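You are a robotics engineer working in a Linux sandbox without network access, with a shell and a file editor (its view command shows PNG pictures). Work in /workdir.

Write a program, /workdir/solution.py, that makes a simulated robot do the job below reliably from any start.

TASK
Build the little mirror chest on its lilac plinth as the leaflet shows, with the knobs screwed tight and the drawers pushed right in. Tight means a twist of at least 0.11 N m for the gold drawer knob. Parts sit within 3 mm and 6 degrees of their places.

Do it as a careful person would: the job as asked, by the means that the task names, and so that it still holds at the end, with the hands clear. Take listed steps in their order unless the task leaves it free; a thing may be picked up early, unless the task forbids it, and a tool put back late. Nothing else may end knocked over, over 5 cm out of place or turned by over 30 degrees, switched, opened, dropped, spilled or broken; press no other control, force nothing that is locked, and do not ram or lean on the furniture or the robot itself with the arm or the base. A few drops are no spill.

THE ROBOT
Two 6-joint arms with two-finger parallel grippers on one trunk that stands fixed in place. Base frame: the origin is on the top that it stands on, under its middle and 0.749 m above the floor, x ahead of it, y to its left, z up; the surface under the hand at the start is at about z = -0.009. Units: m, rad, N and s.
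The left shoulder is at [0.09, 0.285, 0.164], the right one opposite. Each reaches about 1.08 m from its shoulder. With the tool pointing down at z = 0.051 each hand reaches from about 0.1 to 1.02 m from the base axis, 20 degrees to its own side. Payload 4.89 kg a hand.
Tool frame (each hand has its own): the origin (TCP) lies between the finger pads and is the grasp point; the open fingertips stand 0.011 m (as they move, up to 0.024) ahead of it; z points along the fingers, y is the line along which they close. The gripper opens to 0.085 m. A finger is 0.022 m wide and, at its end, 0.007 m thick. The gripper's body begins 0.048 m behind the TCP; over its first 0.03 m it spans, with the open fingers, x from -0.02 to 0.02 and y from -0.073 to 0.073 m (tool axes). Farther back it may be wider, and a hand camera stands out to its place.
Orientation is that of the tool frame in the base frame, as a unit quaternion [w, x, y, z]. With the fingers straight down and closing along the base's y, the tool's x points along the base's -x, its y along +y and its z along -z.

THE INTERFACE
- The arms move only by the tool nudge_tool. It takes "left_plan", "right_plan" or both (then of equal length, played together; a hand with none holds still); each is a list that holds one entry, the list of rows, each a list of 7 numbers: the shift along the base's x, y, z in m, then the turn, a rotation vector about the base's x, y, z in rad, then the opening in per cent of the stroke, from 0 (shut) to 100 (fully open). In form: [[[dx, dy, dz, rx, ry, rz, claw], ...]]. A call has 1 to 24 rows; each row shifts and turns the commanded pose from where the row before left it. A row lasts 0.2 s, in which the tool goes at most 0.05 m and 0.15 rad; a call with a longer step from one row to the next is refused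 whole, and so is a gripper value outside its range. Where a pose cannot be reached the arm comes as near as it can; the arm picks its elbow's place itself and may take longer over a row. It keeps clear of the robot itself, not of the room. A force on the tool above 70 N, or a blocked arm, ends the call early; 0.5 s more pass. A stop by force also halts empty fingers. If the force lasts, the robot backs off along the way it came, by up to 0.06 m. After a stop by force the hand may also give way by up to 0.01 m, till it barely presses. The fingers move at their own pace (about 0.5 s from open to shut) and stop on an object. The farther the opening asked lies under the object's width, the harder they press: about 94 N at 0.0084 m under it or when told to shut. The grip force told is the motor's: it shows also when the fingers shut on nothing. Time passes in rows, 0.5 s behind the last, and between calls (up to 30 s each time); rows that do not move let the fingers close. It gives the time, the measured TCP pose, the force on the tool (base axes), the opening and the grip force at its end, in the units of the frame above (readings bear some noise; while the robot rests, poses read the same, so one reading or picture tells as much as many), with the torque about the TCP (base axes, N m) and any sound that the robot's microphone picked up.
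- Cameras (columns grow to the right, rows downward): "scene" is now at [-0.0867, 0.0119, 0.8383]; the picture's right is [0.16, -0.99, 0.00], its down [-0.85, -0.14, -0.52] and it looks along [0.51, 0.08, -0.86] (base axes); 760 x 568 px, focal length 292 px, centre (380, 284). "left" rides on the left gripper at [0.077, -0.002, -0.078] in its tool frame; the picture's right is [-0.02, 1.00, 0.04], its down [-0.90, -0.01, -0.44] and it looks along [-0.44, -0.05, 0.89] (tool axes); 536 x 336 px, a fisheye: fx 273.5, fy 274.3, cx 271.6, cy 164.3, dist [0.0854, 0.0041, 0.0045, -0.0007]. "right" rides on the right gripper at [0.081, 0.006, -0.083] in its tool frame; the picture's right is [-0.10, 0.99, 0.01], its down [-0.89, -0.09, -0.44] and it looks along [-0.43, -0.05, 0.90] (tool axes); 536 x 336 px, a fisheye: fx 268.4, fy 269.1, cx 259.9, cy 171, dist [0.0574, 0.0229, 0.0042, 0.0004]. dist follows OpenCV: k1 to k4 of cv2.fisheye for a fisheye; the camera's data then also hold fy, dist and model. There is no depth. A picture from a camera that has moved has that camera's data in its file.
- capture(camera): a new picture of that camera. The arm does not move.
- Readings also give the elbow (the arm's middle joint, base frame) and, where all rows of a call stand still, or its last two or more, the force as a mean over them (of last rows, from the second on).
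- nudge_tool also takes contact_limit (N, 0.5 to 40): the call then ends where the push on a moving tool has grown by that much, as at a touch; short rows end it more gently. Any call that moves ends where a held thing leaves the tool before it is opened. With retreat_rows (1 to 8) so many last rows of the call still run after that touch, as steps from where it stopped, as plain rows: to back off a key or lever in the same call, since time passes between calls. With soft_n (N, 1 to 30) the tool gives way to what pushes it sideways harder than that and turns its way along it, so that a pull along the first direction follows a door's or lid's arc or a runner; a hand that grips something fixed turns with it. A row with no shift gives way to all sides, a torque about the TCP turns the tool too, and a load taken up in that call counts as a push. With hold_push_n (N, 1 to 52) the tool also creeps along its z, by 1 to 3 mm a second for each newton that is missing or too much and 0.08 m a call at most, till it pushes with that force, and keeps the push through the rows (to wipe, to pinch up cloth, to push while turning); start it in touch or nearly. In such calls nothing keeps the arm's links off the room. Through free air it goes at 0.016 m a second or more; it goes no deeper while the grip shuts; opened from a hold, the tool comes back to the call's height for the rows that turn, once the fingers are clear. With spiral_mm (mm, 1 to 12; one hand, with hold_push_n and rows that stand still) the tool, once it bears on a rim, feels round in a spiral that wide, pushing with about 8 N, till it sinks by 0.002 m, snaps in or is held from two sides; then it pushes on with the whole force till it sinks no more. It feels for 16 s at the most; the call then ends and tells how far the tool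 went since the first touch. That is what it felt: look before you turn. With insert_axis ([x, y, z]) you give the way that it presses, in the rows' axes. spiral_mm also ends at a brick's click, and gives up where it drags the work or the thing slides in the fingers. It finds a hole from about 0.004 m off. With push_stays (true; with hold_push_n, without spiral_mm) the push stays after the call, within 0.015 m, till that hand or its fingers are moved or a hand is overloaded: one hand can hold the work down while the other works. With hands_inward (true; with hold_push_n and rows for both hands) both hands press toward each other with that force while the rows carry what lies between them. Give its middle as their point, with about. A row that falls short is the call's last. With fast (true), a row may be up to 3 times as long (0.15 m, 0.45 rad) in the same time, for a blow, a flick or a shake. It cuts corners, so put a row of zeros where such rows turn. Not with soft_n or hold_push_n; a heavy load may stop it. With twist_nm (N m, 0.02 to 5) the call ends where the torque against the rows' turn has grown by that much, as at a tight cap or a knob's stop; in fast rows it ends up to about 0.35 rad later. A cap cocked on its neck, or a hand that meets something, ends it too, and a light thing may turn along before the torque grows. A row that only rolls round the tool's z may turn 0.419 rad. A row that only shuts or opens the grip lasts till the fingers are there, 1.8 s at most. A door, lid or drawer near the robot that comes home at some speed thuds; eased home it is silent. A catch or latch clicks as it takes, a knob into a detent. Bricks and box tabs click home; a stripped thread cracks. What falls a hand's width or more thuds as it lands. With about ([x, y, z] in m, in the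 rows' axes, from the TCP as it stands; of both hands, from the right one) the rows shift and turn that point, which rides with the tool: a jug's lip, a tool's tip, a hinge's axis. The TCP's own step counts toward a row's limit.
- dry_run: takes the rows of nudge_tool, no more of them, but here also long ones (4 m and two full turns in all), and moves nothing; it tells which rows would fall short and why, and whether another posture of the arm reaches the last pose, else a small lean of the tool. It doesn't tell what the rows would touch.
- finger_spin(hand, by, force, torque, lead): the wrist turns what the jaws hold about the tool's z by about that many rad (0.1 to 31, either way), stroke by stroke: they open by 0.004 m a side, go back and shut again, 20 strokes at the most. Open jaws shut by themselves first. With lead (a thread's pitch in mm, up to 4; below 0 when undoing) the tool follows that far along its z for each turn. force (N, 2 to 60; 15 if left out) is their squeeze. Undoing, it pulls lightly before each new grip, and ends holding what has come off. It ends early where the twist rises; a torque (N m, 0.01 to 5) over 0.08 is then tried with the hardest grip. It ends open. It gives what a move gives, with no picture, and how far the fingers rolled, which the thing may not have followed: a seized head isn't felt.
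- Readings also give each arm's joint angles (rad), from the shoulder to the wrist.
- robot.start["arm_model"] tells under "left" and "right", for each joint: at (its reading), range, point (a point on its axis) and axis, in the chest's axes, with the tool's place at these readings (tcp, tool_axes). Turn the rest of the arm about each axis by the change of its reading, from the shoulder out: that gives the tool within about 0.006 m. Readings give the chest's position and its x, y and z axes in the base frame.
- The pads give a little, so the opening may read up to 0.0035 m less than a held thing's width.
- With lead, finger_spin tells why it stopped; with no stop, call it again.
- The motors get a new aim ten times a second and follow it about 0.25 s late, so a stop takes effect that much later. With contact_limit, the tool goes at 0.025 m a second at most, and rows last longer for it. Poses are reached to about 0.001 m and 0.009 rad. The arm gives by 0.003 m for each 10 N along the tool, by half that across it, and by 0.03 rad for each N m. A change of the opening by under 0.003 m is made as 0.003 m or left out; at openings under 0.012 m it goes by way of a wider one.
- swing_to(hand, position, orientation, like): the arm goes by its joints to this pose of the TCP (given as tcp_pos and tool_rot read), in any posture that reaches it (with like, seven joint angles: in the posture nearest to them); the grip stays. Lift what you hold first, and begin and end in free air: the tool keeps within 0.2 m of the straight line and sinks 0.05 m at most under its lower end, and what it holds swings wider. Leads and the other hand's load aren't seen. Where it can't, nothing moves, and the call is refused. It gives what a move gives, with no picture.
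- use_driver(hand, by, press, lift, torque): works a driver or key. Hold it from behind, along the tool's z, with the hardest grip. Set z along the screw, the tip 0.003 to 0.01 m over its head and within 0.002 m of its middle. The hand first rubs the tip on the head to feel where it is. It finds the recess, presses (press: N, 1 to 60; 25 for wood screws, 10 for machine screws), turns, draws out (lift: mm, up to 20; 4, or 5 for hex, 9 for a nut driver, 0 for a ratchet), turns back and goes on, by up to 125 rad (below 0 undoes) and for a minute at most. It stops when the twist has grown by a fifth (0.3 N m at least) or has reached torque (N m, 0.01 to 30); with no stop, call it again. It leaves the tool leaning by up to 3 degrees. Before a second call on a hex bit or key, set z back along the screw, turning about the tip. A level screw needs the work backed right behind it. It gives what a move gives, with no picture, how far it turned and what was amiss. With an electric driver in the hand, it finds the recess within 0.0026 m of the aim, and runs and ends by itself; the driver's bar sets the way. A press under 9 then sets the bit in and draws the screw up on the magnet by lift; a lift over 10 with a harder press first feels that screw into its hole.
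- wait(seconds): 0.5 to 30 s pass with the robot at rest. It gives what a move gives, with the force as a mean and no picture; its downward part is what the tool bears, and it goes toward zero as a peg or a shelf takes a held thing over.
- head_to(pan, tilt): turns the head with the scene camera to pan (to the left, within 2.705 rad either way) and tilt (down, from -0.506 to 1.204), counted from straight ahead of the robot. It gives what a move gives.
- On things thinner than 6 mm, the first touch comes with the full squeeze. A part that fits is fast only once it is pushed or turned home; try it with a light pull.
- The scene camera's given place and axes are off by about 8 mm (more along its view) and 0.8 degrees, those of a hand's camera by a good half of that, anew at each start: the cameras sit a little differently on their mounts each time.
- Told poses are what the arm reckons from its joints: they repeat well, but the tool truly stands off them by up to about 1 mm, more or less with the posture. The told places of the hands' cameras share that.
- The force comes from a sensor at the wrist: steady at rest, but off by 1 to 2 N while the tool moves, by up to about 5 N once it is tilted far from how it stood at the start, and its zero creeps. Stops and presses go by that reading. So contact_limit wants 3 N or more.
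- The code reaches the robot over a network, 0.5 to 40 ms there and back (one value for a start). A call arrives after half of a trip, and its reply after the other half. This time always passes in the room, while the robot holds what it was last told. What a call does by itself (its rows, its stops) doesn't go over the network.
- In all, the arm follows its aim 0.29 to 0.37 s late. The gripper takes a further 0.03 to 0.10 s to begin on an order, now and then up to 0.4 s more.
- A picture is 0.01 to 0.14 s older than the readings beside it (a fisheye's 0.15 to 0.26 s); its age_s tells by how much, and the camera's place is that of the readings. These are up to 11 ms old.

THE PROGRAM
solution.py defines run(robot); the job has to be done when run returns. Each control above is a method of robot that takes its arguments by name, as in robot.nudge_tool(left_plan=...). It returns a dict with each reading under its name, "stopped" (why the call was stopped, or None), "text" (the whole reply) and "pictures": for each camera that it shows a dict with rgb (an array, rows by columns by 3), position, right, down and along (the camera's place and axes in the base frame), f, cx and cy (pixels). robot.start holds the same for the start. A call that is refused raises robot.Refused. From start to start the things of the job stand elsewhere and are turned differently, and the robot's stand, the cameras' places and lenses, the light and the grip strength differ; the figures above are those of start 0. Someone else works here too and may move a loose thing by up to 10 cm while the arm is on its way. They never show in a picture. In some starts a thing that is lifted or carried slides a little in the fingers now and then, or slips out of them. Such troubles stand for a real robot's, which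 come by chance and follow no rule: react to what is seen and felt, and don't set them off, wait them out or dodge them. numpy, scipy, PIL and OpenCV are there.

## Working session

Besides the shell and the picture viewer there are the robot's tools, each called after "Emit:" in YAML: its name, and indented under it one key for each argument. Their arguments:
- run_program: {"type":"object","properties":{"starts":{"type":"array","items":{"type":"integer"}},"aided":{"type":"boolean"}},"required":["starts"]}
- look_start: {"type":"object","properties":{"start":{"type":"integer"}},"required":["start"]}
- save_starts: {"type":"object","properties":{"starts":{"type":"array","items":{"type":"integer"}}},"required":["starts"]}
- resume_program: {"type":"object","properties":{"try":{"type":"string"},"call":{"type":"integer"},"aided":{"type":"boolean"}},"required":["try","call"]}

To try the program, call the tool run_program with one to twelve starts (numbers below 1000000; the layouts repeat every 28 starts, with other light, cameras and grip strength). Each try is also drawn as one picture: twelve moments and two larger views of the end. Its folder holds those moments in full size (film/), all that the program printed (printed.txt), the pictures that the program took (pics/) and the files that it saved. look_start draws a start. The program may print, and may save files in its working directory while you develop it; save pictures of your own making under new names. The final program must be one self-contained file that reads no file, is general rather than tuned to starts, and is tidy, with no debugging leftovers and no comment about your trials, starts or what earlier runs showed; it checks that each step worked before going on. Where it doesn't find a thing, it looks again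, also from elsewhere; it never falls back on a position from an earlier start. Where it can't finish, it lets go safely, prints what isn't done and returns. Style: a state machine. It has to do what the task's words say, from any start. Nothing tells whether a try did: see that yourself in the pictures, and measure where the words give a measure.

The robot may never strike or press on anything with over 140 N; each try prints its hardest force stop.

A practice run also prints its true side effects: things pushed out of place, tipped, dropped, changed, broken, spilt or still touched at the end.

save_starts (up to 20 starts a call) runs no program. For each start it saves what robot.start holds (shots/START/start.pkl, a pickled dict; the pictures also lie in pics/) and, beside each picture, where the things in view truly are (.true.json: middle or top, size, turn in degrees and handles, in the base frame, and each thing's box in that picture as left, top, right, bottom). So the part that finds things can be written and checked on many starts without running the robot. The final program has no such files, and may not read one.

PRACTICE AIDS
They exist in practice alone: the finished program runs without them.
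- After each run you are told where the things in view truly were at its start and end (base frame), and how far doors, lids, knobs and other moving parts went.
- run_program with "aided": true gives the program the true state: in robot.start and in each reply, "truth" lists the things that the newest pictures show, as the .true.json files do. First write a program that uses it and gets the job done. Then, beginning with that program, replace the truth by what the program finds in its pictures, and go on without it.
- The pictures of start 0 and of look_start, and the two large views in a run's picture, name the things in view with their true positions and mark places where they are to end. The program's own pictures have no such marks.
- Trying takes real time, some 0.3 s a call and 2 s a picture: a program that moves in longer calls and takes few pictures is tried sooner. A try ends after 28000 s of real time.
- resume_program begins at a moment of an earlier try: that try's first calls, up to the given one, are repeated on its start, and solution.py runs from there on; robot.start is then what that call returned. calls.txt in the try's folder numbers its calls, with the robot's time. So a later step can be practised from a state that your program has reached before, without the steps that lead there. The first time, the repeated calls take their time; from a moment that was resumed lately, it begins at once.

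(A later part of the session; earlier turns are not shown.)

```bash
cd /workdir && wc -l src/*.py dev/*.py
```

```text
   113 src/a_poses.py
   211 src/b_shapes.py
   158 src/c_parts.py
   204 src/d_arm.py
   164 src/e_desk.py
   280 src/f_views.py
   156 src/g_search.py
   247 src/h_plans.py
   253 src/i_lookout.py
   367 src/j_skills.py
   191 src/k_builder.py
    70 dev/ba.py
    45 dev/base0.py
    18 dev/build.py
    10 dev/cam0.py
    33 dev/collect.py
   198 dev/core0.py
    42 dev/dims.py
   100 dev/e1.py
    58 dev/e2.py
    35 dev/exp0.py
    57 dev/fake.py
     6 dev/fakeres.py
    56 dev/hooks.py
    10 dev/kin_test.py
    48 dev/lib.py
    23 dev/load.py
    15 dev/meas1.py
    24 dev/meas2.py
    31 dev/meas3.py
    21 dev/meas4.py
    15 dev/mont.py
    10 dev/ortho.py
    16 dev/plot.py
    12 dev/q.py
    11 dev/t_cal.py
    12 dev/t_cal2.py
    24 dev/t_col.py
    11 dev/t_room.py
    14 dev/top.py
    16 dev/w.py
     6 dev/x.py
  3391 total
```

```bash
cd /workdir && cat src/a_poses.py src/b_shapes.py src/c_parts.py
```

```text
"""Build the little mirror chest in the order of its leaflet.

The parts are found by colour and outline and located by fitting their edges in
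the pictures of the hand cameras. Grasps and paths are planned against a model
of the desk. A state machine fetches, fits and checks one part after the other.
"""
import contextlib
import copy
import enum
import functools
import heapq
import itertools
from collections import namedtuple

import cv2
import numpy as np
from scipy import ndimage, spatial
from scipy.sparse import csgraph
from scipy.spatial.transform import Rotation

MM = 0.001
DEG = np.pi / 180
EX, EY, EZ = np.eye(3)
SIDES = ("left", "right")
CORNERS = np.array(list(itertools.product((-1, 1), repeat=3)))


class Trouble(Exception):
    """A step did not work out; the state machine decides how to go on."""


# ------------------------------------------------------------------ poses (4 x 4, often stacked)

def norm(v):
    return np.linalg.norm(v, axis=-1)


def dot(a, b):
    return (a * b).sum(-1)


def unit(v):
    v = np.asarray(v, float)
    return v / np.maximum(norm(v), 1e-12)[..., None]


def heading(angle):
    """The level direction at that angle from the x axis."""
    return np.stack([np.cos(angle), np.sin(angle), np.zeros_like(angle, float)], -1)


def pose(position=(0, 0, 0), axes=np.eye(3)):
    position, axes = np.asarray(position, float), np.asarray(axes, float)
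    T = np.zeros(np.broadcast_shapes(position.shape[:-1], axes.shape[:-2]) + (4, 4))
    T[..., :3, :3], T[..., :3, 3], T[..., 3, 3] = axes, position, 1
    return T


def facing(position, y, z):
    """The pose whose z axis is z and whose y axis is as near to y as may be."""
    z = unit(z)
    x = unit(np.cross(y, z))
    return pose(position, np.stack(np.broadcast_arrays(x, np.cross(z, x), z), -1))


def turned(vector, about=(0, 0, 0)):
    """A turn by a rotation vector about a point."""
    axes = Rotation.from_rotvec(vector).as_matrix()
    about = np.asarray(about, float)
    return pose(about - axes @ about, axes)


def moved(step):
    """The pose that a shift and a rotation vector (six numbers) stand for."""
    step = np.asarray(step, float)
    return pose(step[..., :3], Rotation.from_rotvec(step[..., 3:]).as_matrix())


def step_between(a, b):
    """The shift and the rotation vector, in the outer axes, that lead from pose a to pose b."""
    turn = Rotation.from_matrix(b[..., :3, :3] @ np.swapaxes(a[..., :3, :3], -1, -2))
    return np.concatenate([b[..., :3, 3] - a[..., :3, 3], turn.as_rotvec()], -1)


def apart(a, b):
    """The distance and the angle between two poses."""
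    step = step_between(a, b)
    return norm(step[..., :3]), norm(step[..., 3:])


def between(a, b, count):
    """Evenly spaced poses on the straight way from a (left out) to b."""
    steps = np.arange(1, count + 1)[:, None] / count * step_between(a, b)
    return pose(a[:3, 3] + steps[:, :3], moved(steps)[:, :3, :3] @ a[:3, :3])


def scaled(T, scale):
    return pose(T[:3, 3] * scale, T[:3, :3])


def levelled(T, height):
    """The nearest upright pose at that height."""
    return facing((*T[:2, 3], height), T[:3, 1], EZ)


def inverse(T):
    return np.linalg.inv(T)


def apply(T, points):
    if T.ndim == 2:
        return np.asarray(points) @ T[:3, :3].T + T[:3, 3]
    return points @ np.swapaxes(T[:, :3, :3], 1, 2) + T[:, None, :3, 3]


# ------------------------------------------------------------------ shapes

Solid = namedtuple("Solid", "colour low high round")


def box(colour, x, y, z):
    """A block in mm; each extent is a (from, to) pair or a centred length."""
    low, high = np.array([(-e / 2, e / 2) if np.isscalar(e) else sorted(e) for e in (x, y, z)]).T
    return Solid(colour, low * MM, high * MM, False)


def disc(colour, diameter, z):
    return box(colour, diameter, diameter, z)._replace(round=True)


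class Shape:
    """Blocks and upright cylinders, less those of the colour "hole", with points on their
    edges and faces."""

    def __init__(self, solids, spacing=3 * MM, rounding=0.0):
        self.solids, self.rounding = solids, rounding
        self.colours = np.array([solid.colour for solid in solids])
        self.middles = np.array([(solid.low + solid.high) / 2 for solid in solids])
        self.halves = np.array([(solid.high - solid.low) / 2 for solid in solids])
        self.round = np.array([solid.round for solid in solids])
        self.full = self.colours != "hole"
        self.low = (self.middles - self.halves)[self.full].min(0)
        self.high = (self.middles + self.halves)[self.full].max(0)
        self.middle, self.radius = (self.low + self.high) / 2, norm(self.high - self.low) / 2
        if spacing:
            self.sample_edges(spacing)
            self.sample_faces(1.5 * spacing)
            self.corners = (self.middles[:, None] + self.halves[:, None] * CORNERS)[~self.round].reshape(-1, 3)
            self.cover = np.vstack([self.corners, self.edge_points[::3]])

    def gaps(self, points):
        """The signed distance from each point to each solid."""
        q = np.abs(points[..., None, :] - self.middles)
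        if self.round.any():
            q[..., 0] = np.where(self.round, np.hypot(q[..., 0], q[..., 1]), q[..., 0])
            q[..., 1] *= ~self.round
        q -= self.halves
        return norm(np.maximum(q, 0)) + np.minimum(q.max(-1), 0)

    def contains(self, points):
        inside = self.gaps(points) < 0
        return inside[..., self.full].any(-1) & ~inside[..., ~self.full].any(-1)

    def blocks(self, eye, points):
        """Whether the shape lies between the eye and each point."""
        halves = self.halves[self.full]
        start = (eye - self.middles[self.full]) / halves
        ray = (points - eye)[:, None] / halves
        ray[np.abs(ray) < 1e-9] = 1e-9
        near = ((-np.sign(ray) - start) / ray).max(2)
        far = ((np.sign(ray) - start) / ray).min(2)
        if self.round.any():
            a, b = dot(ray[..., :2], ray[..., :2]), dot(ray[..., :2], start[:, :2])
            square = b * b - a * (dot(start[:, :2], start[:, :2]) - 1)
            root = np.where(self.round[self.full], np.sign(square) * np.abs(square) ** 0.5, np.inf)
            near, far = np.maximum(near, (-b - root) / a), np.minimum(far, (-b + root) / a)
        return ((near < far) & (far > 0) & (near < 1)).any(1)

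    def sample_edges(self, spacing):
        """Points on the outer edges, with each edge's direction and its two faces' normals."""
        samples = []
        for middle, half, is_round in zip(self.middles, self.halves, self.round):
            if is_round:
                rays = heading(np.linspace(0, 2 * np.pi, 8 + int(6 * half[0] / spacing))[1:])
                samples += [(middle + half * (ray + end * EZ), ray, EZ)
                            for ray in rays for end in (-1, 1)]
                continue
            for k, (i, j) in itertools.product(range(3), itertools.product((-1, 1), repeat=2)):
                along, u, v = np.roll(np.eye(3), -k, 0)
                count = max(1, round(2 * half[k] / spacing))
                samples += [(middle + half * (share * along + i * u + j * v), u, v)
                            for share in (np.arange(count) + 0.5) * 2 / count - 1]
        points, u, v = np.moveaxis(np.array(samples), 1, 0)
        around = np.stack([u + v, u - v, -u - v, v - u], 1)
        filled = self.contains(points[:, None] + around * 0.05 * MM)
        keep = (filled.sum(1) == 1) & (self.colour_at(points) != "pink")
        out = -(around * filled[..., None]).sum(1)
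        self.edge_points, self.edge_ways = points[keep], np.cross(u, v)[keep]
        self.edge_faces = np.stack([w * dot(w, out)[:, None] for w in (u, v)], 1)[keep]

    def sample_faces(self, spacing):
        """Points just off the outer faces, with their colours."""
        faces = []
        for middle, half, is_round in zip(self.middles, self.halves, self.round):
            counts = np.ceil(2 * half / spacing).astype(int)
            for k, end in itertools.product(range(3), (-1, 1)):
                shares = [(np.arange(n) + 0.5) * 2 / n - 1 for n in counts]
                shares[k] = [end]
                grid = np.array(list(itertools.product(*shares)))
                out = np.tile(end * np.eye(3)[k], (len(grid), 1))
                if is_round:
                    grid[:, :2] = unit(grid[:, :2]) * np.abs(grid[:, :2]).max(1, keepdims=True)
                    out = out if k == 2 else unit(grid * [1, 1, 0])
                points, lift = middle + half * grid, out * 0.05 * MM
                faces.append((points + lift)[self.contains(points - lift) & ~self.contains(points + lift)])
        self.face_points = np.vstack(faces)
        self.face_colours = self.colour_at(self.face_points)

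    def colour_at(self, points):
        return self.colours[self.full][self.gaps(points)[:, self.full].argmin(1)]

    def outline(self, eye):
        """The edges and the cylinders' contours as seen from the eye: points where they appear,
        points just off the surface there, their directions, and the way out across a silhouette."""
        views = dot(self.edge_faces, (eye - self.edge_points)[:, None])
        crease = (views > 0).all(1, keepdims=True)
        shares = unit(np.where(crease, 1, np.abs(views[:, ::-1])))
        out = self.edge_faces.sum(1)
        parts = [(self.edge_points + self.rounding * ((shares - 1)[..., None] * self.edge_faces).sum(1),
                  self.edge_points + out * 0.02 * MM, self.edge_ways, out * ~crease)]
        for middle, half in zip(self.middles[self.round], self.halves[self.round]):
            x, y = (eye - middle)[:2]
            swing = np.arccos(min(1, half[0] / np.hypot(x, y)))
            out = heading(np.arctan2(y, x) + np.repeat([-swing, swing], 4))
            points = middle + half * (out + np.tile([-0.6, -0.2, 0.2, 0.6], 2)[:, None] * EZ)
            parts.append((points, points + out * 0.02 * MM, np.tile(EZ, (8, 1)), out))
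        return map(np.vstack, zip(*parts))


class Thing:
    """A shape at some pose and scale."""

    def __init__(self, shape, where, scale=1.0):
        self.shape, self.pose, self.scale = shape, where, scale

    def at(self, x=0, y=0, z=0):
        """The thing's frame, shifted by mm of its drawing."""
        return self.pose @ pose(np.array([x, y, z]) * MM * self.scale)

    def placed(self, where):
        """A copy of the thing at another pose."""
        other = copy.copy(self)
        other.pose = where
        return other

    def to_world(self, points):
        return apply(self.pose, points * self.scale)

    def to_own(self, points):
        return (points - self.pose[:3, 3]) @ self.pose[:3, :3] / self.scale

    @property
    def middle(self):
        return self.to_world(self.shape.middle)

    def gap(self, points, far):
        """The distance from each point to the thing, or far if it is more than that."""
        own = self.to_own(points)
        margin = far / self.scale
        near = ((own > self.shape.low - margin) & (own < self.shape.high + margin)).all(-1)
        gap = np.full(near.shape, far)
        if near.any():
            gap[near] = self.shape.gaps(own[near])[:, self.shape.full].min(1) * self.scale
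        return np.minimum(gap, far)

    def hides(self, eye, points):
        hidden = norm(np.cross(unit(points - eye), self.middle - eye)) < self.shape.radius * self.scale
        if hidden.any():
            hidden[hidden] = self.shape.blocks(self.to_own(eye), self.to_own(points[hidden]))
        return hidden


def move_all(things, move):
    for thing in things:
        thing.pose = move @ thing.pose


def fingertip(width):
    """How far the fingertips stand ahead of the TCP at that opening."""
    return np.sqrt(0.0575 ** 2 - (width / 2 - 0.0057) ** 2) - 0.033


def finger_solids(width):
    """Both fingers with their links, in the tool frame."""
    y, z = width / 2 / MM, fingertip(width) / MM
    blocks = [(22, y, y + 8, z - 38, z), (22, y + 6, y + 14, z - 38, z - 15),
              (28, y + 2, y + 22, z - 45, z - 28), (40, y + 1, y + 15, z - 58, z - 38),
              (28, y + 15, y + 32, z - 58, z - 39), (40, 0, y + 8, -75, z - 56),
              (24, y + 18, y / 2 + 52, z - 72, z - 54), (24, 30, y / 4 + 62, -94, z - 70)]
    return [box("black", wide, (side * inner, side * outer), (back, front))
            for wide, inner, outer, back, front in blocks for side in (1, -1)]


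HAND_BODY = [disc("black", 80, (-150, -66)), box("black", (36, 96), 36, (-108, -66)),
             box("black", (-62, -36), 36, (-108, -78))]


@functools.lru_cache(maxsize=None)
def hand_model(width_mm):
    """The hand's shape at that opening and points that cover it."""
    shape = Shape(finger_solids(width_mm * MM) + HAND_BODY, 5 * MM)
    points = np.vstack([shape.corners, shape.edge_points, shape.face_points])
    cell = np.where(points[:, 2:] > -0.015, 4.5 * MM, 13 * MM)
    return shape, points[np.unique(np.round(points / cell) * cell, axis=0, return_index=True)[1]]


def hand_points(width, load=None):
    """Points that cover the hand and its load (a thing posed in the tool frame)."""
    points = hand_model(round(width / MM))[1]
    return np.vstack([points, load.to_world(load.shape.cover)]) if load else points


def hand_at(tool, width):
    return Thing(hand_model(round(width / MM))[0], tool)


# ------------------------------------------------------------------ the kit, in mm at scale 1

WALL_XS, BAY_XS, POST_XS = (-94.5, -31.5, 31.5, 94.5), (-63, 0, 63), (-56, 56)


def slots(z):
    return [box("hole", 197, (33.5, 41.5), z)] + [box("hole", (x - 4, x + 4), (-40.5, 30.5), z) for x in WALL_XS]


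PLINTH = Shape([box("lilac", 209.7, 93.7, (3.2, 16)), *slots((9, 16))])
LONG_WALL = Shape([box("white", 196, 7, (0, 57))], rounding=1.3 * MM)
SHORT_WALL = Shape([box("white", 7, 70, (0, 57))], 2 * MM, 1.3 * MM)
TOP = Shape([box("lilac", 209.7, 93.8, (0, 8)), box("lilac", 143.8, (8.1, 31.9), (8, 26)), *slots((0, 4))]
            + [box("hole", (x - 5.45, x + 5.45), (14.55, 25.45), (13, 26)) for x in POST_XS])
DRAWER = Shape([box("wood", 53, (-22, 19), (0, 71)), box("white", 54, 44, (66, 72)),
                disc("steel", 5, (72, 80)), box("hole", 47, (-19, 19), (3, 66))], 2 * MM, 0.4 * MM)
KNOB = Shape([disc("gold", 20.3, (7, 17.8)), disc("gold", 14.7, (0, 7))], 1.5 * MM, 1.5 * MM)
POST = Shape([box("white", 16, 16, (12, 84)), box("hole", (2, 8), 6.2, (12, 84)),
              box("wood", (-6, 1), 7, (84, 91)), box("wood", 10, 10, (0, 12))], 2 * MM, 0.5 * MM)
PANE = Shape([box("mirror", 107, 5, (0, 71))], rounding=0.6 * MM)
RAIL = Shape([box("lilac", 140, 18, (0, 16)), box("pink", 30, 8, (16, 41.6))], rounding=0.5 * MM)

Kind = namedtuple("Kind", "name shape twins turns grips tips depth short", defaults=[0.0])
Kind.__doc__ = """A sort of part.

twins: the turns after which it is the same; turns: in how many ways round it has the same
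outline from above; tips: its points that enter the seat first; depth: how far they go in;
short: how far before its place the hand has to let go.
"""
Grip = namedtuple("Grip", "site width depth tilt cost")
TILTS = (0, 15, -15, 30, -30, 45, -45)


def grips(site, closing, width, depth, tilts=TILTS, flips=(1, -1), pointing=-EZ):
    """Ways to pinch a part at a site, with the fingers reaching that deep past it (all in mm).

    The fingers point as given, turned about the closing line by each of the tilts (degrees).
    """
    return [Grip(facing(np.array(site) * MM, flip * closing, turned(closing * tilt * DEG)[:3, :3] @ pointing),
                 width * MM, depth * MM, tilt * DEG, abs(tilt - tilts[0]) / 15)
            for tilt in tilts for flip in flips]


def twins(shape, *axes, steps=2):
    return [pose()] + [turned(axis * 2 * np.pi * k / steps, shape.middle) for axis in axes for k in range(1, steps)]


def tips(xs, ys):
    return np.array(list(itertools.product(xs, ys, [0]))) * MM


KINDS = {kind.name: kind for kind in (
    Kind("top", TOP, twins(TOP), 2, grips((0, 20, 26), EY, 24, 15, TILTS[:5]),
         np.vstack([tips(WALL_XS, (-40, 30)), tips((-98, 98), [37.5])]), 4 * MM),
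    Kind("long wall", LONG_WALL, twins(LONG_WALL, EX, EY, EZ), 1, grips((0, 0, 57), EY, 7, 28),
         tips((-98, 98), [0]), 7 * MM),
    Kind("short wall", SHORT_WALL, twins(SHORT_WALL, EX, EY, EZ), 1, grips((0, 0, 57), EX, 7, 28),
         tips([0], (-35, 35)), 7 * MM),
    Kind("drawer", DRAWER, twins(DRAWER), 2,
         grips((0, 0, 69), -EX, 54, 16, (45, 35, 55, 25, 65)) + grips((0, 0, 69), EX, 54, 16, TILTS[:3]),
         tips((-26.5, 26.5), [0]), 74 * MM, 28 * MM),
    Kind("pane", PANE, twins(PANE, EX, EY, EZ), 1, grips((0, 0, 71), EY, 5, 28),
         tips((-53.5, 53.5), [0]), 72 * MM),
    Kind("rail", RAIL, twins(RAIL, EZ), 1, grips((0, 0, 16), EY, 18, 13, TILTS[:5]),
         tips((-58.5, 58.5), [0]), 7 * MM),
    Kind("post", POST, twins(POST), 4, grips((0, 0, 84), EY, 16, 28) + grips((0, 0, 84), EX, 16, 28),
         tips((-5, 5), (-5, 5)), 12 * MM),
    Kind("knob", KNOB, twins(KNOB, EZ, steps=12), 1,
         grips((0, 0, 18), EX, 21, 15.3, (55, 45), [1]) + grips((0, 0, 18), EX, 21, 15, [0], [1]),
         tips([0], [0]), 8 * MM, 5 * MM))}
DRAWER_PUSHES = grips((0, -14, 72), -EX, 31, 0, (45, 35, 55))


class Part(Thing):
    """A part of the kit."""

    def __init__(self, kind, where, scale):
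        super().__init__(kind.shape, where, scale)
        self.kind = kind

    @property
    def twins(self):
        return np.array([scaled(twin, self.scale) for twin in self.kind.twins])

    def tool_for(self, grip):
        """The tool's pose in the part's frame."""
        reach = (grip.depth * self.scale - 11 * MM * abs(np.sin(grip.tilt))) / np.cos(grip.tilt)
        return scaled(grip.site, self.scale) @ pose(EZ * (reach - fingertip(grip.width * self.scale)))


RACKS = {Shape([box("wood", 230, 150, (0, 14))]):
         [("long wall", 0, -54.7)] + [("short wall", x, 27.2) for x in (-84, -28, 28, 84)],
         Shape([box("wood", 250, 50, (0, 14))]): [("pane", 0, 0), ("post", -100, 0), ("post", 100, 0)]}


def full_rack(shape, scale):
    """A rack, followed by the parts that come in it."""
    rack = Thing(shape, pose(), scale)
    return [rack] + [Part(KINDS[name], rack.at(x, y, 5), scale) for name, x, y in RACKS[shape]]


class Place:
    """Where a part belongs, in the plinth's frame. It goes in against its own z axis."""

    def __init__(self, kind, position, y=EY, z=EZ):
        self.kind, self.pose = KINDS[kind], facing(np.array(position) * MM, y, z)
        self.part, self.fault = None, None


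class Chest:
    """The plinth and the places on it, in the order of the leaflet."""

    def __init__(self, plinth):
        self.plinth = plinth
        self.places = [Place("long wall", (0, 37.5, 9)),
                       *(Place("short wall", (x, -5, 9)) for x in WALL_XS),
                       Place("top", (0, 0, 62)),
                       *(Place("drawer", (x, 34, 38), EZ, -EY) for x in BAY_XS),
                       *(Place("knob", (x, -38, 38), EZ, -EY) for x in BAY_XS),
                       *(Place("post", (x, 20, 76), -np.sign(x) * EY) for x in POST_XS),
                       Place("pane", (0, 20, 88)),
                       Place("rail", (0, 20, 160))]

    @property
    def scale(self):
        return self.plinth.scale

    @property
    def things(self):
        return [self.plinth] + [place.part for place in self.places if place.part]

    @property
    def open(self):
        return [place for place in self.places if not place.part]

    def named(self, name):
        return [place for place in self.places if place.kind.name == name]

    def goal(self, place):
        return self.plinth.pose @ scaled(place.pose, self.scale)

    def standing_out(self, place):
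        return (inverse(self.goal(place)) @ place.part.pose)[2, 3]

    def model(self, place):
        """A part as it is to sit in its place."""
        return Part(place.kind, self.goal(place), self.scale)

    def mouths(self, place):
        """The points where a part's tips enter, and the things that these lie on."""
        points = apply(scaled(place.pose, self.scale), (place.kind.tips + EZ * place.kind.depth) * self.scale)
        frames = [pose()] + [scaled(other.pose, self.scale) for other in self.places if other.part]
        things = self.things
        nearest = np.argmin([thing.gap(apply(self.plinth.pose, points), 1.0) for thing in things], 0)
        return (np.array([apply(things[k].pose @ inverse(frames[k]), point) for k, point in zip(nearest, points)]),
                [things[k] for k in set(nearest)])
```

```bash
cd /workdir && cat src/d_arm.py src/e_desk.py
```

```text
# ------------------------------------------------------------------ the arms

class Linkage:
    """Closed-form kinematics of an arm in its elbow-up posture; the left one is a mirror image."""

    JOINTS = [0, 1, 3, 4, 5, 6]
    RADII = np.array([0.075] * 3 + [0.07] * 2 + [0.055] * 7 + [0.065] * 3 + [0.045] * 8 + [0.055] * 9)
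    UPPER, LOWER, WRIST = slice(0, 15), slice(15, 23), slice(23, None)

    def __init__(self, model, chest):
        points = np.array(model["point"])[self.JOINTS]
        axes = np.array(model["axis"])[self.JOINTS]
        self.low, self.high = np.array(model["range"])[self.JOINTS].T
        self.base = points[0] + chest
        self.mirror = np.array([1, np.sign(axes[0, 2]), 1])
        self.shoulder, self.elbow, _, self.offset = (points[1:5] - points[0]) @ axes[1] * self.mirror[1]
        self.upper, self.lower = norm(np.cross(np.diff(points[1:4], axis=0), axes[1]))
        self.wrist = abs((points[5] - points[4]) @ axes[4])
        self.hand = abs((model["tcp"] - points[4]) @ axes[5])

    def solve(self, tools):
        """The joint angles for each tool pose, and how far they keep from limits and singularities."""
        x, z = tools[:, :3, 0] * self.mirror, tools[:, :3, 2] * self.mirror
        centre = (tools[:, :3, 3] - self.base) * self.mirror - self.hand * z
        aside = np.arcsin(np.clip(self.offset / norm(centre[:, :2]), 0, 1))
        pan = np.arctan2(centre[:, 1], centre[:, 0]) - aside
        out, across = heading(pan), heading(pan + np.pi / 2)
        link = unit(np.cross(z, across))
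        end = centre - self.wrist * link
        u, v = dot(end, out), end[:, 2]
        cosine = (u * u + v * v - self.upper ** 2 - self.lower ** 2) / (2 * self.upper * self.lower)
        bend = np.arccos(np.clip(cosine, -1, 1))
        lift = np.arctan2(u, v) - np.arctan2(self.lower * np.sin(bend), self.upper + self.lower * cosine)
        pitch = lift + bend + np.arctan2(link[:, 2], dot(link, out))
        yaw = np.arccos(np.clip(dot(z, across), -1, 1))
        roll = np.arctan2(-dot(x, np.cross(z, link)), -dot(x, link))
        joints = np.stack([pan, lift, bend, pitch, yaw, roll], 1)
        margins = np.c_[joints - self.low, self.high - joints, bend - 0.4, yaw - 0.4, 2.74 - yaw, 0.85 - aside]
        return joints, margins.min(1) - 0.05

    def place(self, joints):
        """The tool pose and the middles of the spheres that cover the arm, for each set of angles."""
        pan, lift, bend, pitch, yaw, roll = joints.T[..., None]
        out, across = heading(pan[:, 0]), heading(pan[:, 0] + np.pi / 2)
        elbow = self.upper * (np.sin(lift) * out + np.cos(lift) * EZ)
        end = elbow + self.lower * (np.sin(lift + bend) * out + np.cos(lift + bend) * EZ)
        link = np.cos(lift + bend - pitch) * out - np.sin(lift + bend - pitch) * EZ
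        z = np.cos(yaw) * across + np.sin(yaw) * np.cross(across, link)
        x = -np.cos(roll) * link - np.sin(roll) * np.cross(z, link)
        knee = end + self.offset * across
        centre = knee + self.wrist * link
        spheres = ([0 * out - height * EZ for height in (0.12, 0.06, 0)]
                   + [share * self.shoulder * across for share in (0.5, 1)]
                   + [self.shoulder * across + k / 8 * elbow for k in range(1, 8)]
                   + [elbow + share * self.shoulder * across for share in (1, 0.5, 0.1)]
                   + [elbow + self.elbow * across + k / 9 * (end - elbow) for k in range(1, 9)]
                   + [end + share * self.offset * across for share in (0, 0.5)]
                   + [knee + share * self.wrist * link for share in (-0.15, 0.4)]
                   + [centre + length * z for length in (-0.015, 0.01, 0.035, 0.06, 0.085)])
        x, z, tcp = x * self.mirror, z * self.mirror, (centre + self.hand * z) * self.mirror
        tools = pose(tcp + self.base, np.stack([x, np.cross(z, x), z], -1))
        return tools, np.stack(spheres, 1) * self.mirror + self.base

    def sweep(self, start, goal):
        """The tool poses, a row apart, on the straight way in joint space from start to goal."""
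        (a, b), _ = self.solve(np.array([start, goal]))
        shares = np.linspace(0, 1, 60)
        fine = self.place(a + shares[:, None] * (b - a))[0]
        lengths, angles = apart(fine[:-1], fine[1:])
        rows = np.r_[0, np.cumsum(np.maximum(lengths / Arm.ROW_LENGTH, angles / Arm.ROW_ANGLE))]
        shares = np.interp(np.linspace(0, rows[-1], int(rows[-1]) + 2)[1:-1], rows, shares)
        return np.array([*self.place(a + shares[:, None] * (b - a))[0], goal])


class Link:
    """The robot's controls, with the newest readings kept."""

    def __init__(self, robot):
        self.robot, self.readings = robot, dict(robot.start)

    def call(self, control, **arguments):
        try:
            reply = getattr(self.robot, control)(**arguments)
        except self.robot.Refused as refusal:
            raise Trouble(f"{control} was refused: {refusal}") from refusal
        self.readings.update(reply)
        return reply


class Arm:
    """One arm with its gripper. The aim is the commanded pose, the tool the measured one.

    The load is the part in the fingers, the hold its pose in the tool frame and the span its width.
    """

    ROW_LENGTH, ROW_ANGLE, ROWS = 0.044, 0.135, 24
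    STROKE = 0.0853
    RESOLUTION = np.array([MM] * 3 + [0.5 * DEG] * 3)

    def __init__(self, link, side):
        self.link, self.side = link, side
        self.linkage = Linkage(link.readings["arm_model"][side], link.readings["chest position"])
        self.aim, self.opening = self.tool, self.STROKE
        self.load, self.hold, self.span, self.busy = None, None, 0.0, False

    def reading(self, name):
        return np.array(self.link.readings[f"{self.side}_{name}"], float)

    @property
    def tool(self):
        return pose(self.reading("tcp_pos"), Rotation.from_quat(np.roll(self.reading("tool_rot"), -1)).as_matrix())

    @property
    def force(self):
        return self.reading("wrist_force")

    @property
    def width(self):
        return float(self.reading("grip_width"))

    @property
    def joints(self):
        return self.reading("joint angles")[Linkage.JOINTS]

    @property
    def spheres(self):
        return self.linkage.place(self.joints[None])[1][0]

    @property
    def hand(self):
        return hand_at(self.tool, self.width)

    @property
    def lost_load(self):
        return bool(self.load) and self.width < self.span - 2.5 * MM

    def play(self, path, **options):
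        """Command the poses of the path, one a row. Tells whether the robot stopped early."""
        path = np.array(path)
        claw = float(np.clip(100 * self.opening / self.STROKE, 0, 100))
        stopped = False
        for first in range(0, len(path), self.ROWS):
            poses = np.array([self.aim, *path[first:first + self.ROWS]])
            rows = [[*row, claw] for row in step_between(poses[:-1], poses[1:]).tolist()]
            stopped = bool(self.link.call("nudge_tool", **{f"{self.side}_plan": [rows]}, **options)["stopped"])
            self.aim = self.tool if stopped or "hold_push_n" in options else poses[-1]
            if self.load:
                self.load.pose = self.tool @ self.hold
            if self.lost_load:
                raise Trouble(f"the {self.load.kind.name} slipped out of the fingers")
            if stopped:
                break
            distance, angle = apart(self.aim, self.tool)
            if distance > 0.025 or angle > 0.1:
                self.aim = self.tool
                raise Trouble(f"the {self.side} arm fell short of its aim")
        return stopped

    def follow(self, path):
        """Go along a path through free air."""
        if self.play(path):
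            raise Trouble(f"the {self.side} arm was stopped on its way: {self.link.readings['stopped']}")

    def line(self, start, goal, pace=1.0):
        distance, angle = apart(start, goal)
        return between(start, goal, 1 + int(max(distance / self.ROW_LENGTH, angle / self.ROW_ANGLE) / pace))

    def glide(self, goal, pace=1.0, **options):
        """Go straight to the goal. Tells whether the robot stopped early."""
        return self.play(self.line(self.aim, goal, pace), **options)

    def rest(self, rows=2):
        self.play([self.aim] * rows)

    def nudge(self, step):
        """Shift and turn the tool by six numbers."""
        self.play([pose(step[:3]) @ turned(step[3:], self.aim[:3, 3]) @ self.aim] * 2)

    def settle(self, goal):
        self.arrive(self.line(self.aim, goal))

    def arrive(self, path):
        """Follow a path through free air, and come as near to its end as the motors' resolution allows."""
        goal = path[-1]
        self.follow([*path, goal])
        for _ in range(2):
            self.aim = self.tool
            error = step_between(self.aim, goal) / self.RESOLUTION
            if np.abs(error).max() < 0.65:
                break
            self.nudge(np.round(error) * self.RESOLUTION)
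        self.aim = self.tool

    def back_off(self, distance=0.07):
        """Draw the hand back along its fingers, slowly at first, as far as it is in reach."""
        path = self.aim @ pose(-np.multiply.outer(np.linspace(0, 1, 6)[1:] ** 2 * distance, EZ))
        self.follow(path[self.linkage.solve(path)[1] > 0])
        self.aim = self.tool

    def grip(self, opening):
        self.opening = min(opening, self.STROKE)
        self.rest(1)


# ------------------------------------------------------------------ the desk and the ways across it

CORNER = Shape([box("wall", (-20, 300), 4000, 4000), box("wall", 4000, (-20, 300), 4000)], None)
POLE = Shape([box("grey", (-110, 45), 70, (0, 130)), disc("grey", 120, (-20, 45)), box("grey", (-110, -20), 70, (0, 900))], None)
BASE_PLATE = Shape([box("grey", 200, 200, (-20, 18))], None)
LEAFLET_LEAN = 30 * DEG


class Desk:
    """What is known to stand on and around the desk, and how the arms get past it."""

    FAR, ABOVE_ALL, LOW_COST = 0.03, 0.106, 50
    PARKED = np.array([[pan, lift, bend, lift + bend + 0.05, np.pi / 2, 0] for pan in (0, 0.5, 1.1, 1.7, -0.6, -1.1, -1.6)
                       for lift, bend in ((-0.35, 1.2), (-0.35, 0.65), (0.05, 0.65))])

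    def __init__(self, arms):
        self.arms, self.height, self.things = arms, 0.0, []
        self.fixtures = [Thing(POLE, pose()), *(Thing(BASE_PLATE, pose(arm.linkage.base * [1, 1, 0])) for arm in arms)]
        self.parkings = {arm: arm.linkage.place(self.PARKED[:1])[0] for arm in arms}
        self.chance = np.random.default_rng(0)

    def set_room(self, corner, leaflet):
        self.fixtures[3:] = corner, leaflet
        for arm in self.arms:
            spots = arm.linkage.place(self.PARKED)[0]
            self.parkings[arm] = np.array([spots[0], *spots[1:][self.clearance(arm, spots[1:], Arm.STROKE) > 0.025]])

    def among(self, things):
        """The desk as it would be with just these things on it."""
        desk = copy.copy(self)
        desk.things = list(things)
        return desk

    def without(self, *things):
        return self.among(thing for thing in self.things if thing not in things)

    def other(self, arm):
        return self.arms[arm is self.arms[0]]

    def clearance(self, arm, tools, width, load=None, beside=None):
        """How far the arm, the hand and its load keep from everything else, for each tool pose.

        load is a thing posed in the tool frame, and beside the other hand (out of the way if left
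        out). A pose out of reach counts as -1.
        """
        tools = np.reshape(tools, (-1, 4, 4))
        joints, margins = arm.linkage.solve(tools)
        result = np.full(len(tools), -1.0)
        reached = margins > 0
        if not reached.any():
            return result
        tools, radii = tools[reached], Linkage.RADII
        spheres = arm.linkage.place(joints[reached])[1]
        own = hand_points(width, load)
        points = apply(tools, own)
        gaps = [points[..., 2] - self.height, (spheres[..., 2] - radii - self.height)[:, Linkage.WRIST]]
        things = [thing for thing in self.things if thing is not arm.load]
        for thing in things + self.fixtures + ([beside] if beside else []):
            near = thing.gap(tools[:, :3, 3], 1.0) < norm(own).max() + self.FAR
            gap = np.full((len(tools), 1), self.FAR)
            gap[near, 0] = thing.gap(points[near], self.FAR).min(1)
            gaps += [gap, (thing.gap(spheres, 0.11) - radii)[:, 5:]]
        other = self.other(arm).linkage
        others = other.place(other.solve(beside.pose[None])[0])[1] if beside else other.place(self.PARKED[:1])[1][:, :3]
        few, trunk, wrist, upper = points[:, ::7], slice(0, Linkage.WRIST.start), Linkage.WRIST, Linkage.UPPER
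        for a, b, reach in ((few, spheres[:, trunk], 0.015 + radii[trunk]),
                            (few, others, 0.005 + radii[:others.shape[1]]),
                            (spheres, others, 0.01 + radii[:, None] + radii[:others.shape[1]]),
                            (spheres[:, wrist], spheres[:, upper], radii[wrist, None] + radii[upper])):
            gaps.append((norm(a[:, :, None] - b[:, None]) - reach).min(2))
        result[reached] = np.min([gap.min(1) for gap in gaps], 0)
        Desk.last = gaps, things, beside  #!
        return result

    def headroom(self, tools, width, load=None):
        """How high the hand and its load are above the desk, for one tool pose or several."""
        return apply(tools, hand_points(width, load))[..., 2].min(-1) - self.height

    def lifted(self, tool, extra, width, load=None):
        """The pose, raised if need be till hand and load are that far above all loose things."""
        return pose(EZ * max(0.0, self.ABOVE_ALL + extra - self.headroom(tool, width, load))) @ tool

    def route(self, arm, goal, beside):
        """A clear way for the arm, or None. If it can, it goes straight up, across above all things, and down."""
        width, load = max(arm.width, arm.opening), arm.load and arm.load.placed(arm.hold)
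        clearance = functools.partial(self.clearance, arm, width=width, load=load, beside=beside)
        stops = np.array([self.lifted(end @ pose(-EZ * back), extra, width, load) for back in (0, 0.08)
                          for extra in (-1, 0.012, 0.06, 0.135) for end in (arm.aim, goal)])
        count, joints = len(stops), arm.linkage.solve(stops)[0]
        detours = (self.chance.dirichlet([0.4] * 3, 80) @ [*joints[4:6], self.PARKED[0]]
                   + self.chance.normal(size=(80, 6)) * self.chance.uniform(0.05, 0.45, (80, 1)))
        stops = np.vstack([stops, arm.linkage.place(detours)[0]])
        joints, room, index = arm.linkage.solve(stops)[0], clearance(stops), np.arange(len(stops))
        room[0] = max(room[0], 0)
        straight = (np.maximum(index, index[:, None]) < count) & ((index + index[:, None]) % 2 == 0)
        costs = norm((joints[:, None] - joints) * [2, 2, 2, 1, 1, 1]) + 0.05
        costs[(self.headroom(stops, width, load) < self.ABOVE_ALL)[:, None] & ~straight] += self.LOW_COST
        costs[room < np.where(index < count, np.clip(room[index % 2], 0, 0.008), 0.018)] = np.inf
        costs = np.maximum(costs, costs.T)

        @functools.lru_cache(maxsize=None)
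        def leg(a, b):
            """The path from one stop to another, and what it really costs."""
            path = (arm.line if straight[a, b] else arm.linkage.sweep)(stops[a], stops[b])
            if clearance(finer(stops[a], path)).min() < min(room[a], room[b], 0.016) - 0.004:
                return path, np.inf
            high = straight[a, b] or self.headroom(path, width, load).min() >= self.ABOVE_ALL
            return path, costs[a, b] if high else costs[a, b] % self.LOW_COST + self.LOW_COST

        for _ in range(120):
            before, way = csgraph.dijkstra(costs, indices=0, return_predecessors=True)[1], [1]
            while way[0] > 0:
                way.insert(0, before[way[0]])
            if way[0] < 0:
                break
            dearer = next((pair for pair in zip(way, way[1:]) if leg(*pair)[1] > costs[pair] + 1), None)
            if not dearer:
                return np.vstack([leg(*pair)[0] for pair in zip(way, way[1:])])
            alike = [norm(joints - joints[k]) < 0.5 for k in dearer]
            costs += 0.3 * np.outer(*alike) * ~straight
            costs[dearer] = leg(*dearer)[1]
        return None

    def reach(self, arm, goal):
        """Bring the arm to the goal, with the other one giving way if need be; tells whether it can."""
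        other = self.other(arm)
        for spot in [other.aim, *([] if other.busy else self.refuges(arm, [goal, arm.aim])[:4])]:
            path = self.route(arm, goal, hand_at(spot, other.width))
            if path is not None and (spot is other.aim or self.withdraw(other, spot)):
                arm.follow(path)
                return True
        return False

    def travel(self, arm, goal):
        if not (self.reach(arm, goal) or self.reach(arm, self.parkings[arm][0]) and self.reach(arm, goal)):
            no_way(self, arm, goal)  #!
            raise Trouble(f"the {arm.side} arm has no clear way")

    def withdraw(self, arm, spot):
        """Bring the arm to the spot if there is a clear way; tells whether there is."""
        path = self.route(arm, spot, self.other(arm).hand)
        if path is not None and apart(arm.aim, spot)[0] > 0.01:
            arm.follow(path)
        return path is not None

    def refuges(self, arm, tools):
        """The parkings in which the other arm leaves room for these poses, best first."""
        other, tools = self.other(arm), np.reshape(tools, (-1, 4, 4))
        spots, radii = self.parkings[other], np.r_[Linkage.RADII, 0.09]
        own, others = (np.hstack([linkage.place(linkage.solve(poses)[0])[1], apply(poses, [-0.06 * EZ])])
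                       for linkage, poses in ((arm.linkage, tools), (other.linkage, spots)))
        gaps = (norm(own[None, :, :, None] - others[:, None, None]) - radii - radii[:, None]).min((2, 3))
        order = np.argsort(0.004 * norm(other.linkage.solve(spots)[0] - other.joints) - gaps.clip(max=0.1).mean(1))
        return spots[order[gaps[order, 0] > 0.012]]

    def make_way(self, arm, tools):
        """Park the other arm where it is least in the way of these poses."""
        any(self.withdraw(self.other(arm), spot) for spot in self.refuges(arm, tools)[:4])


def finer(start, path):
    return np.vstack([between(a, b, 2) for a, b in zip([start, *path], path)])
```

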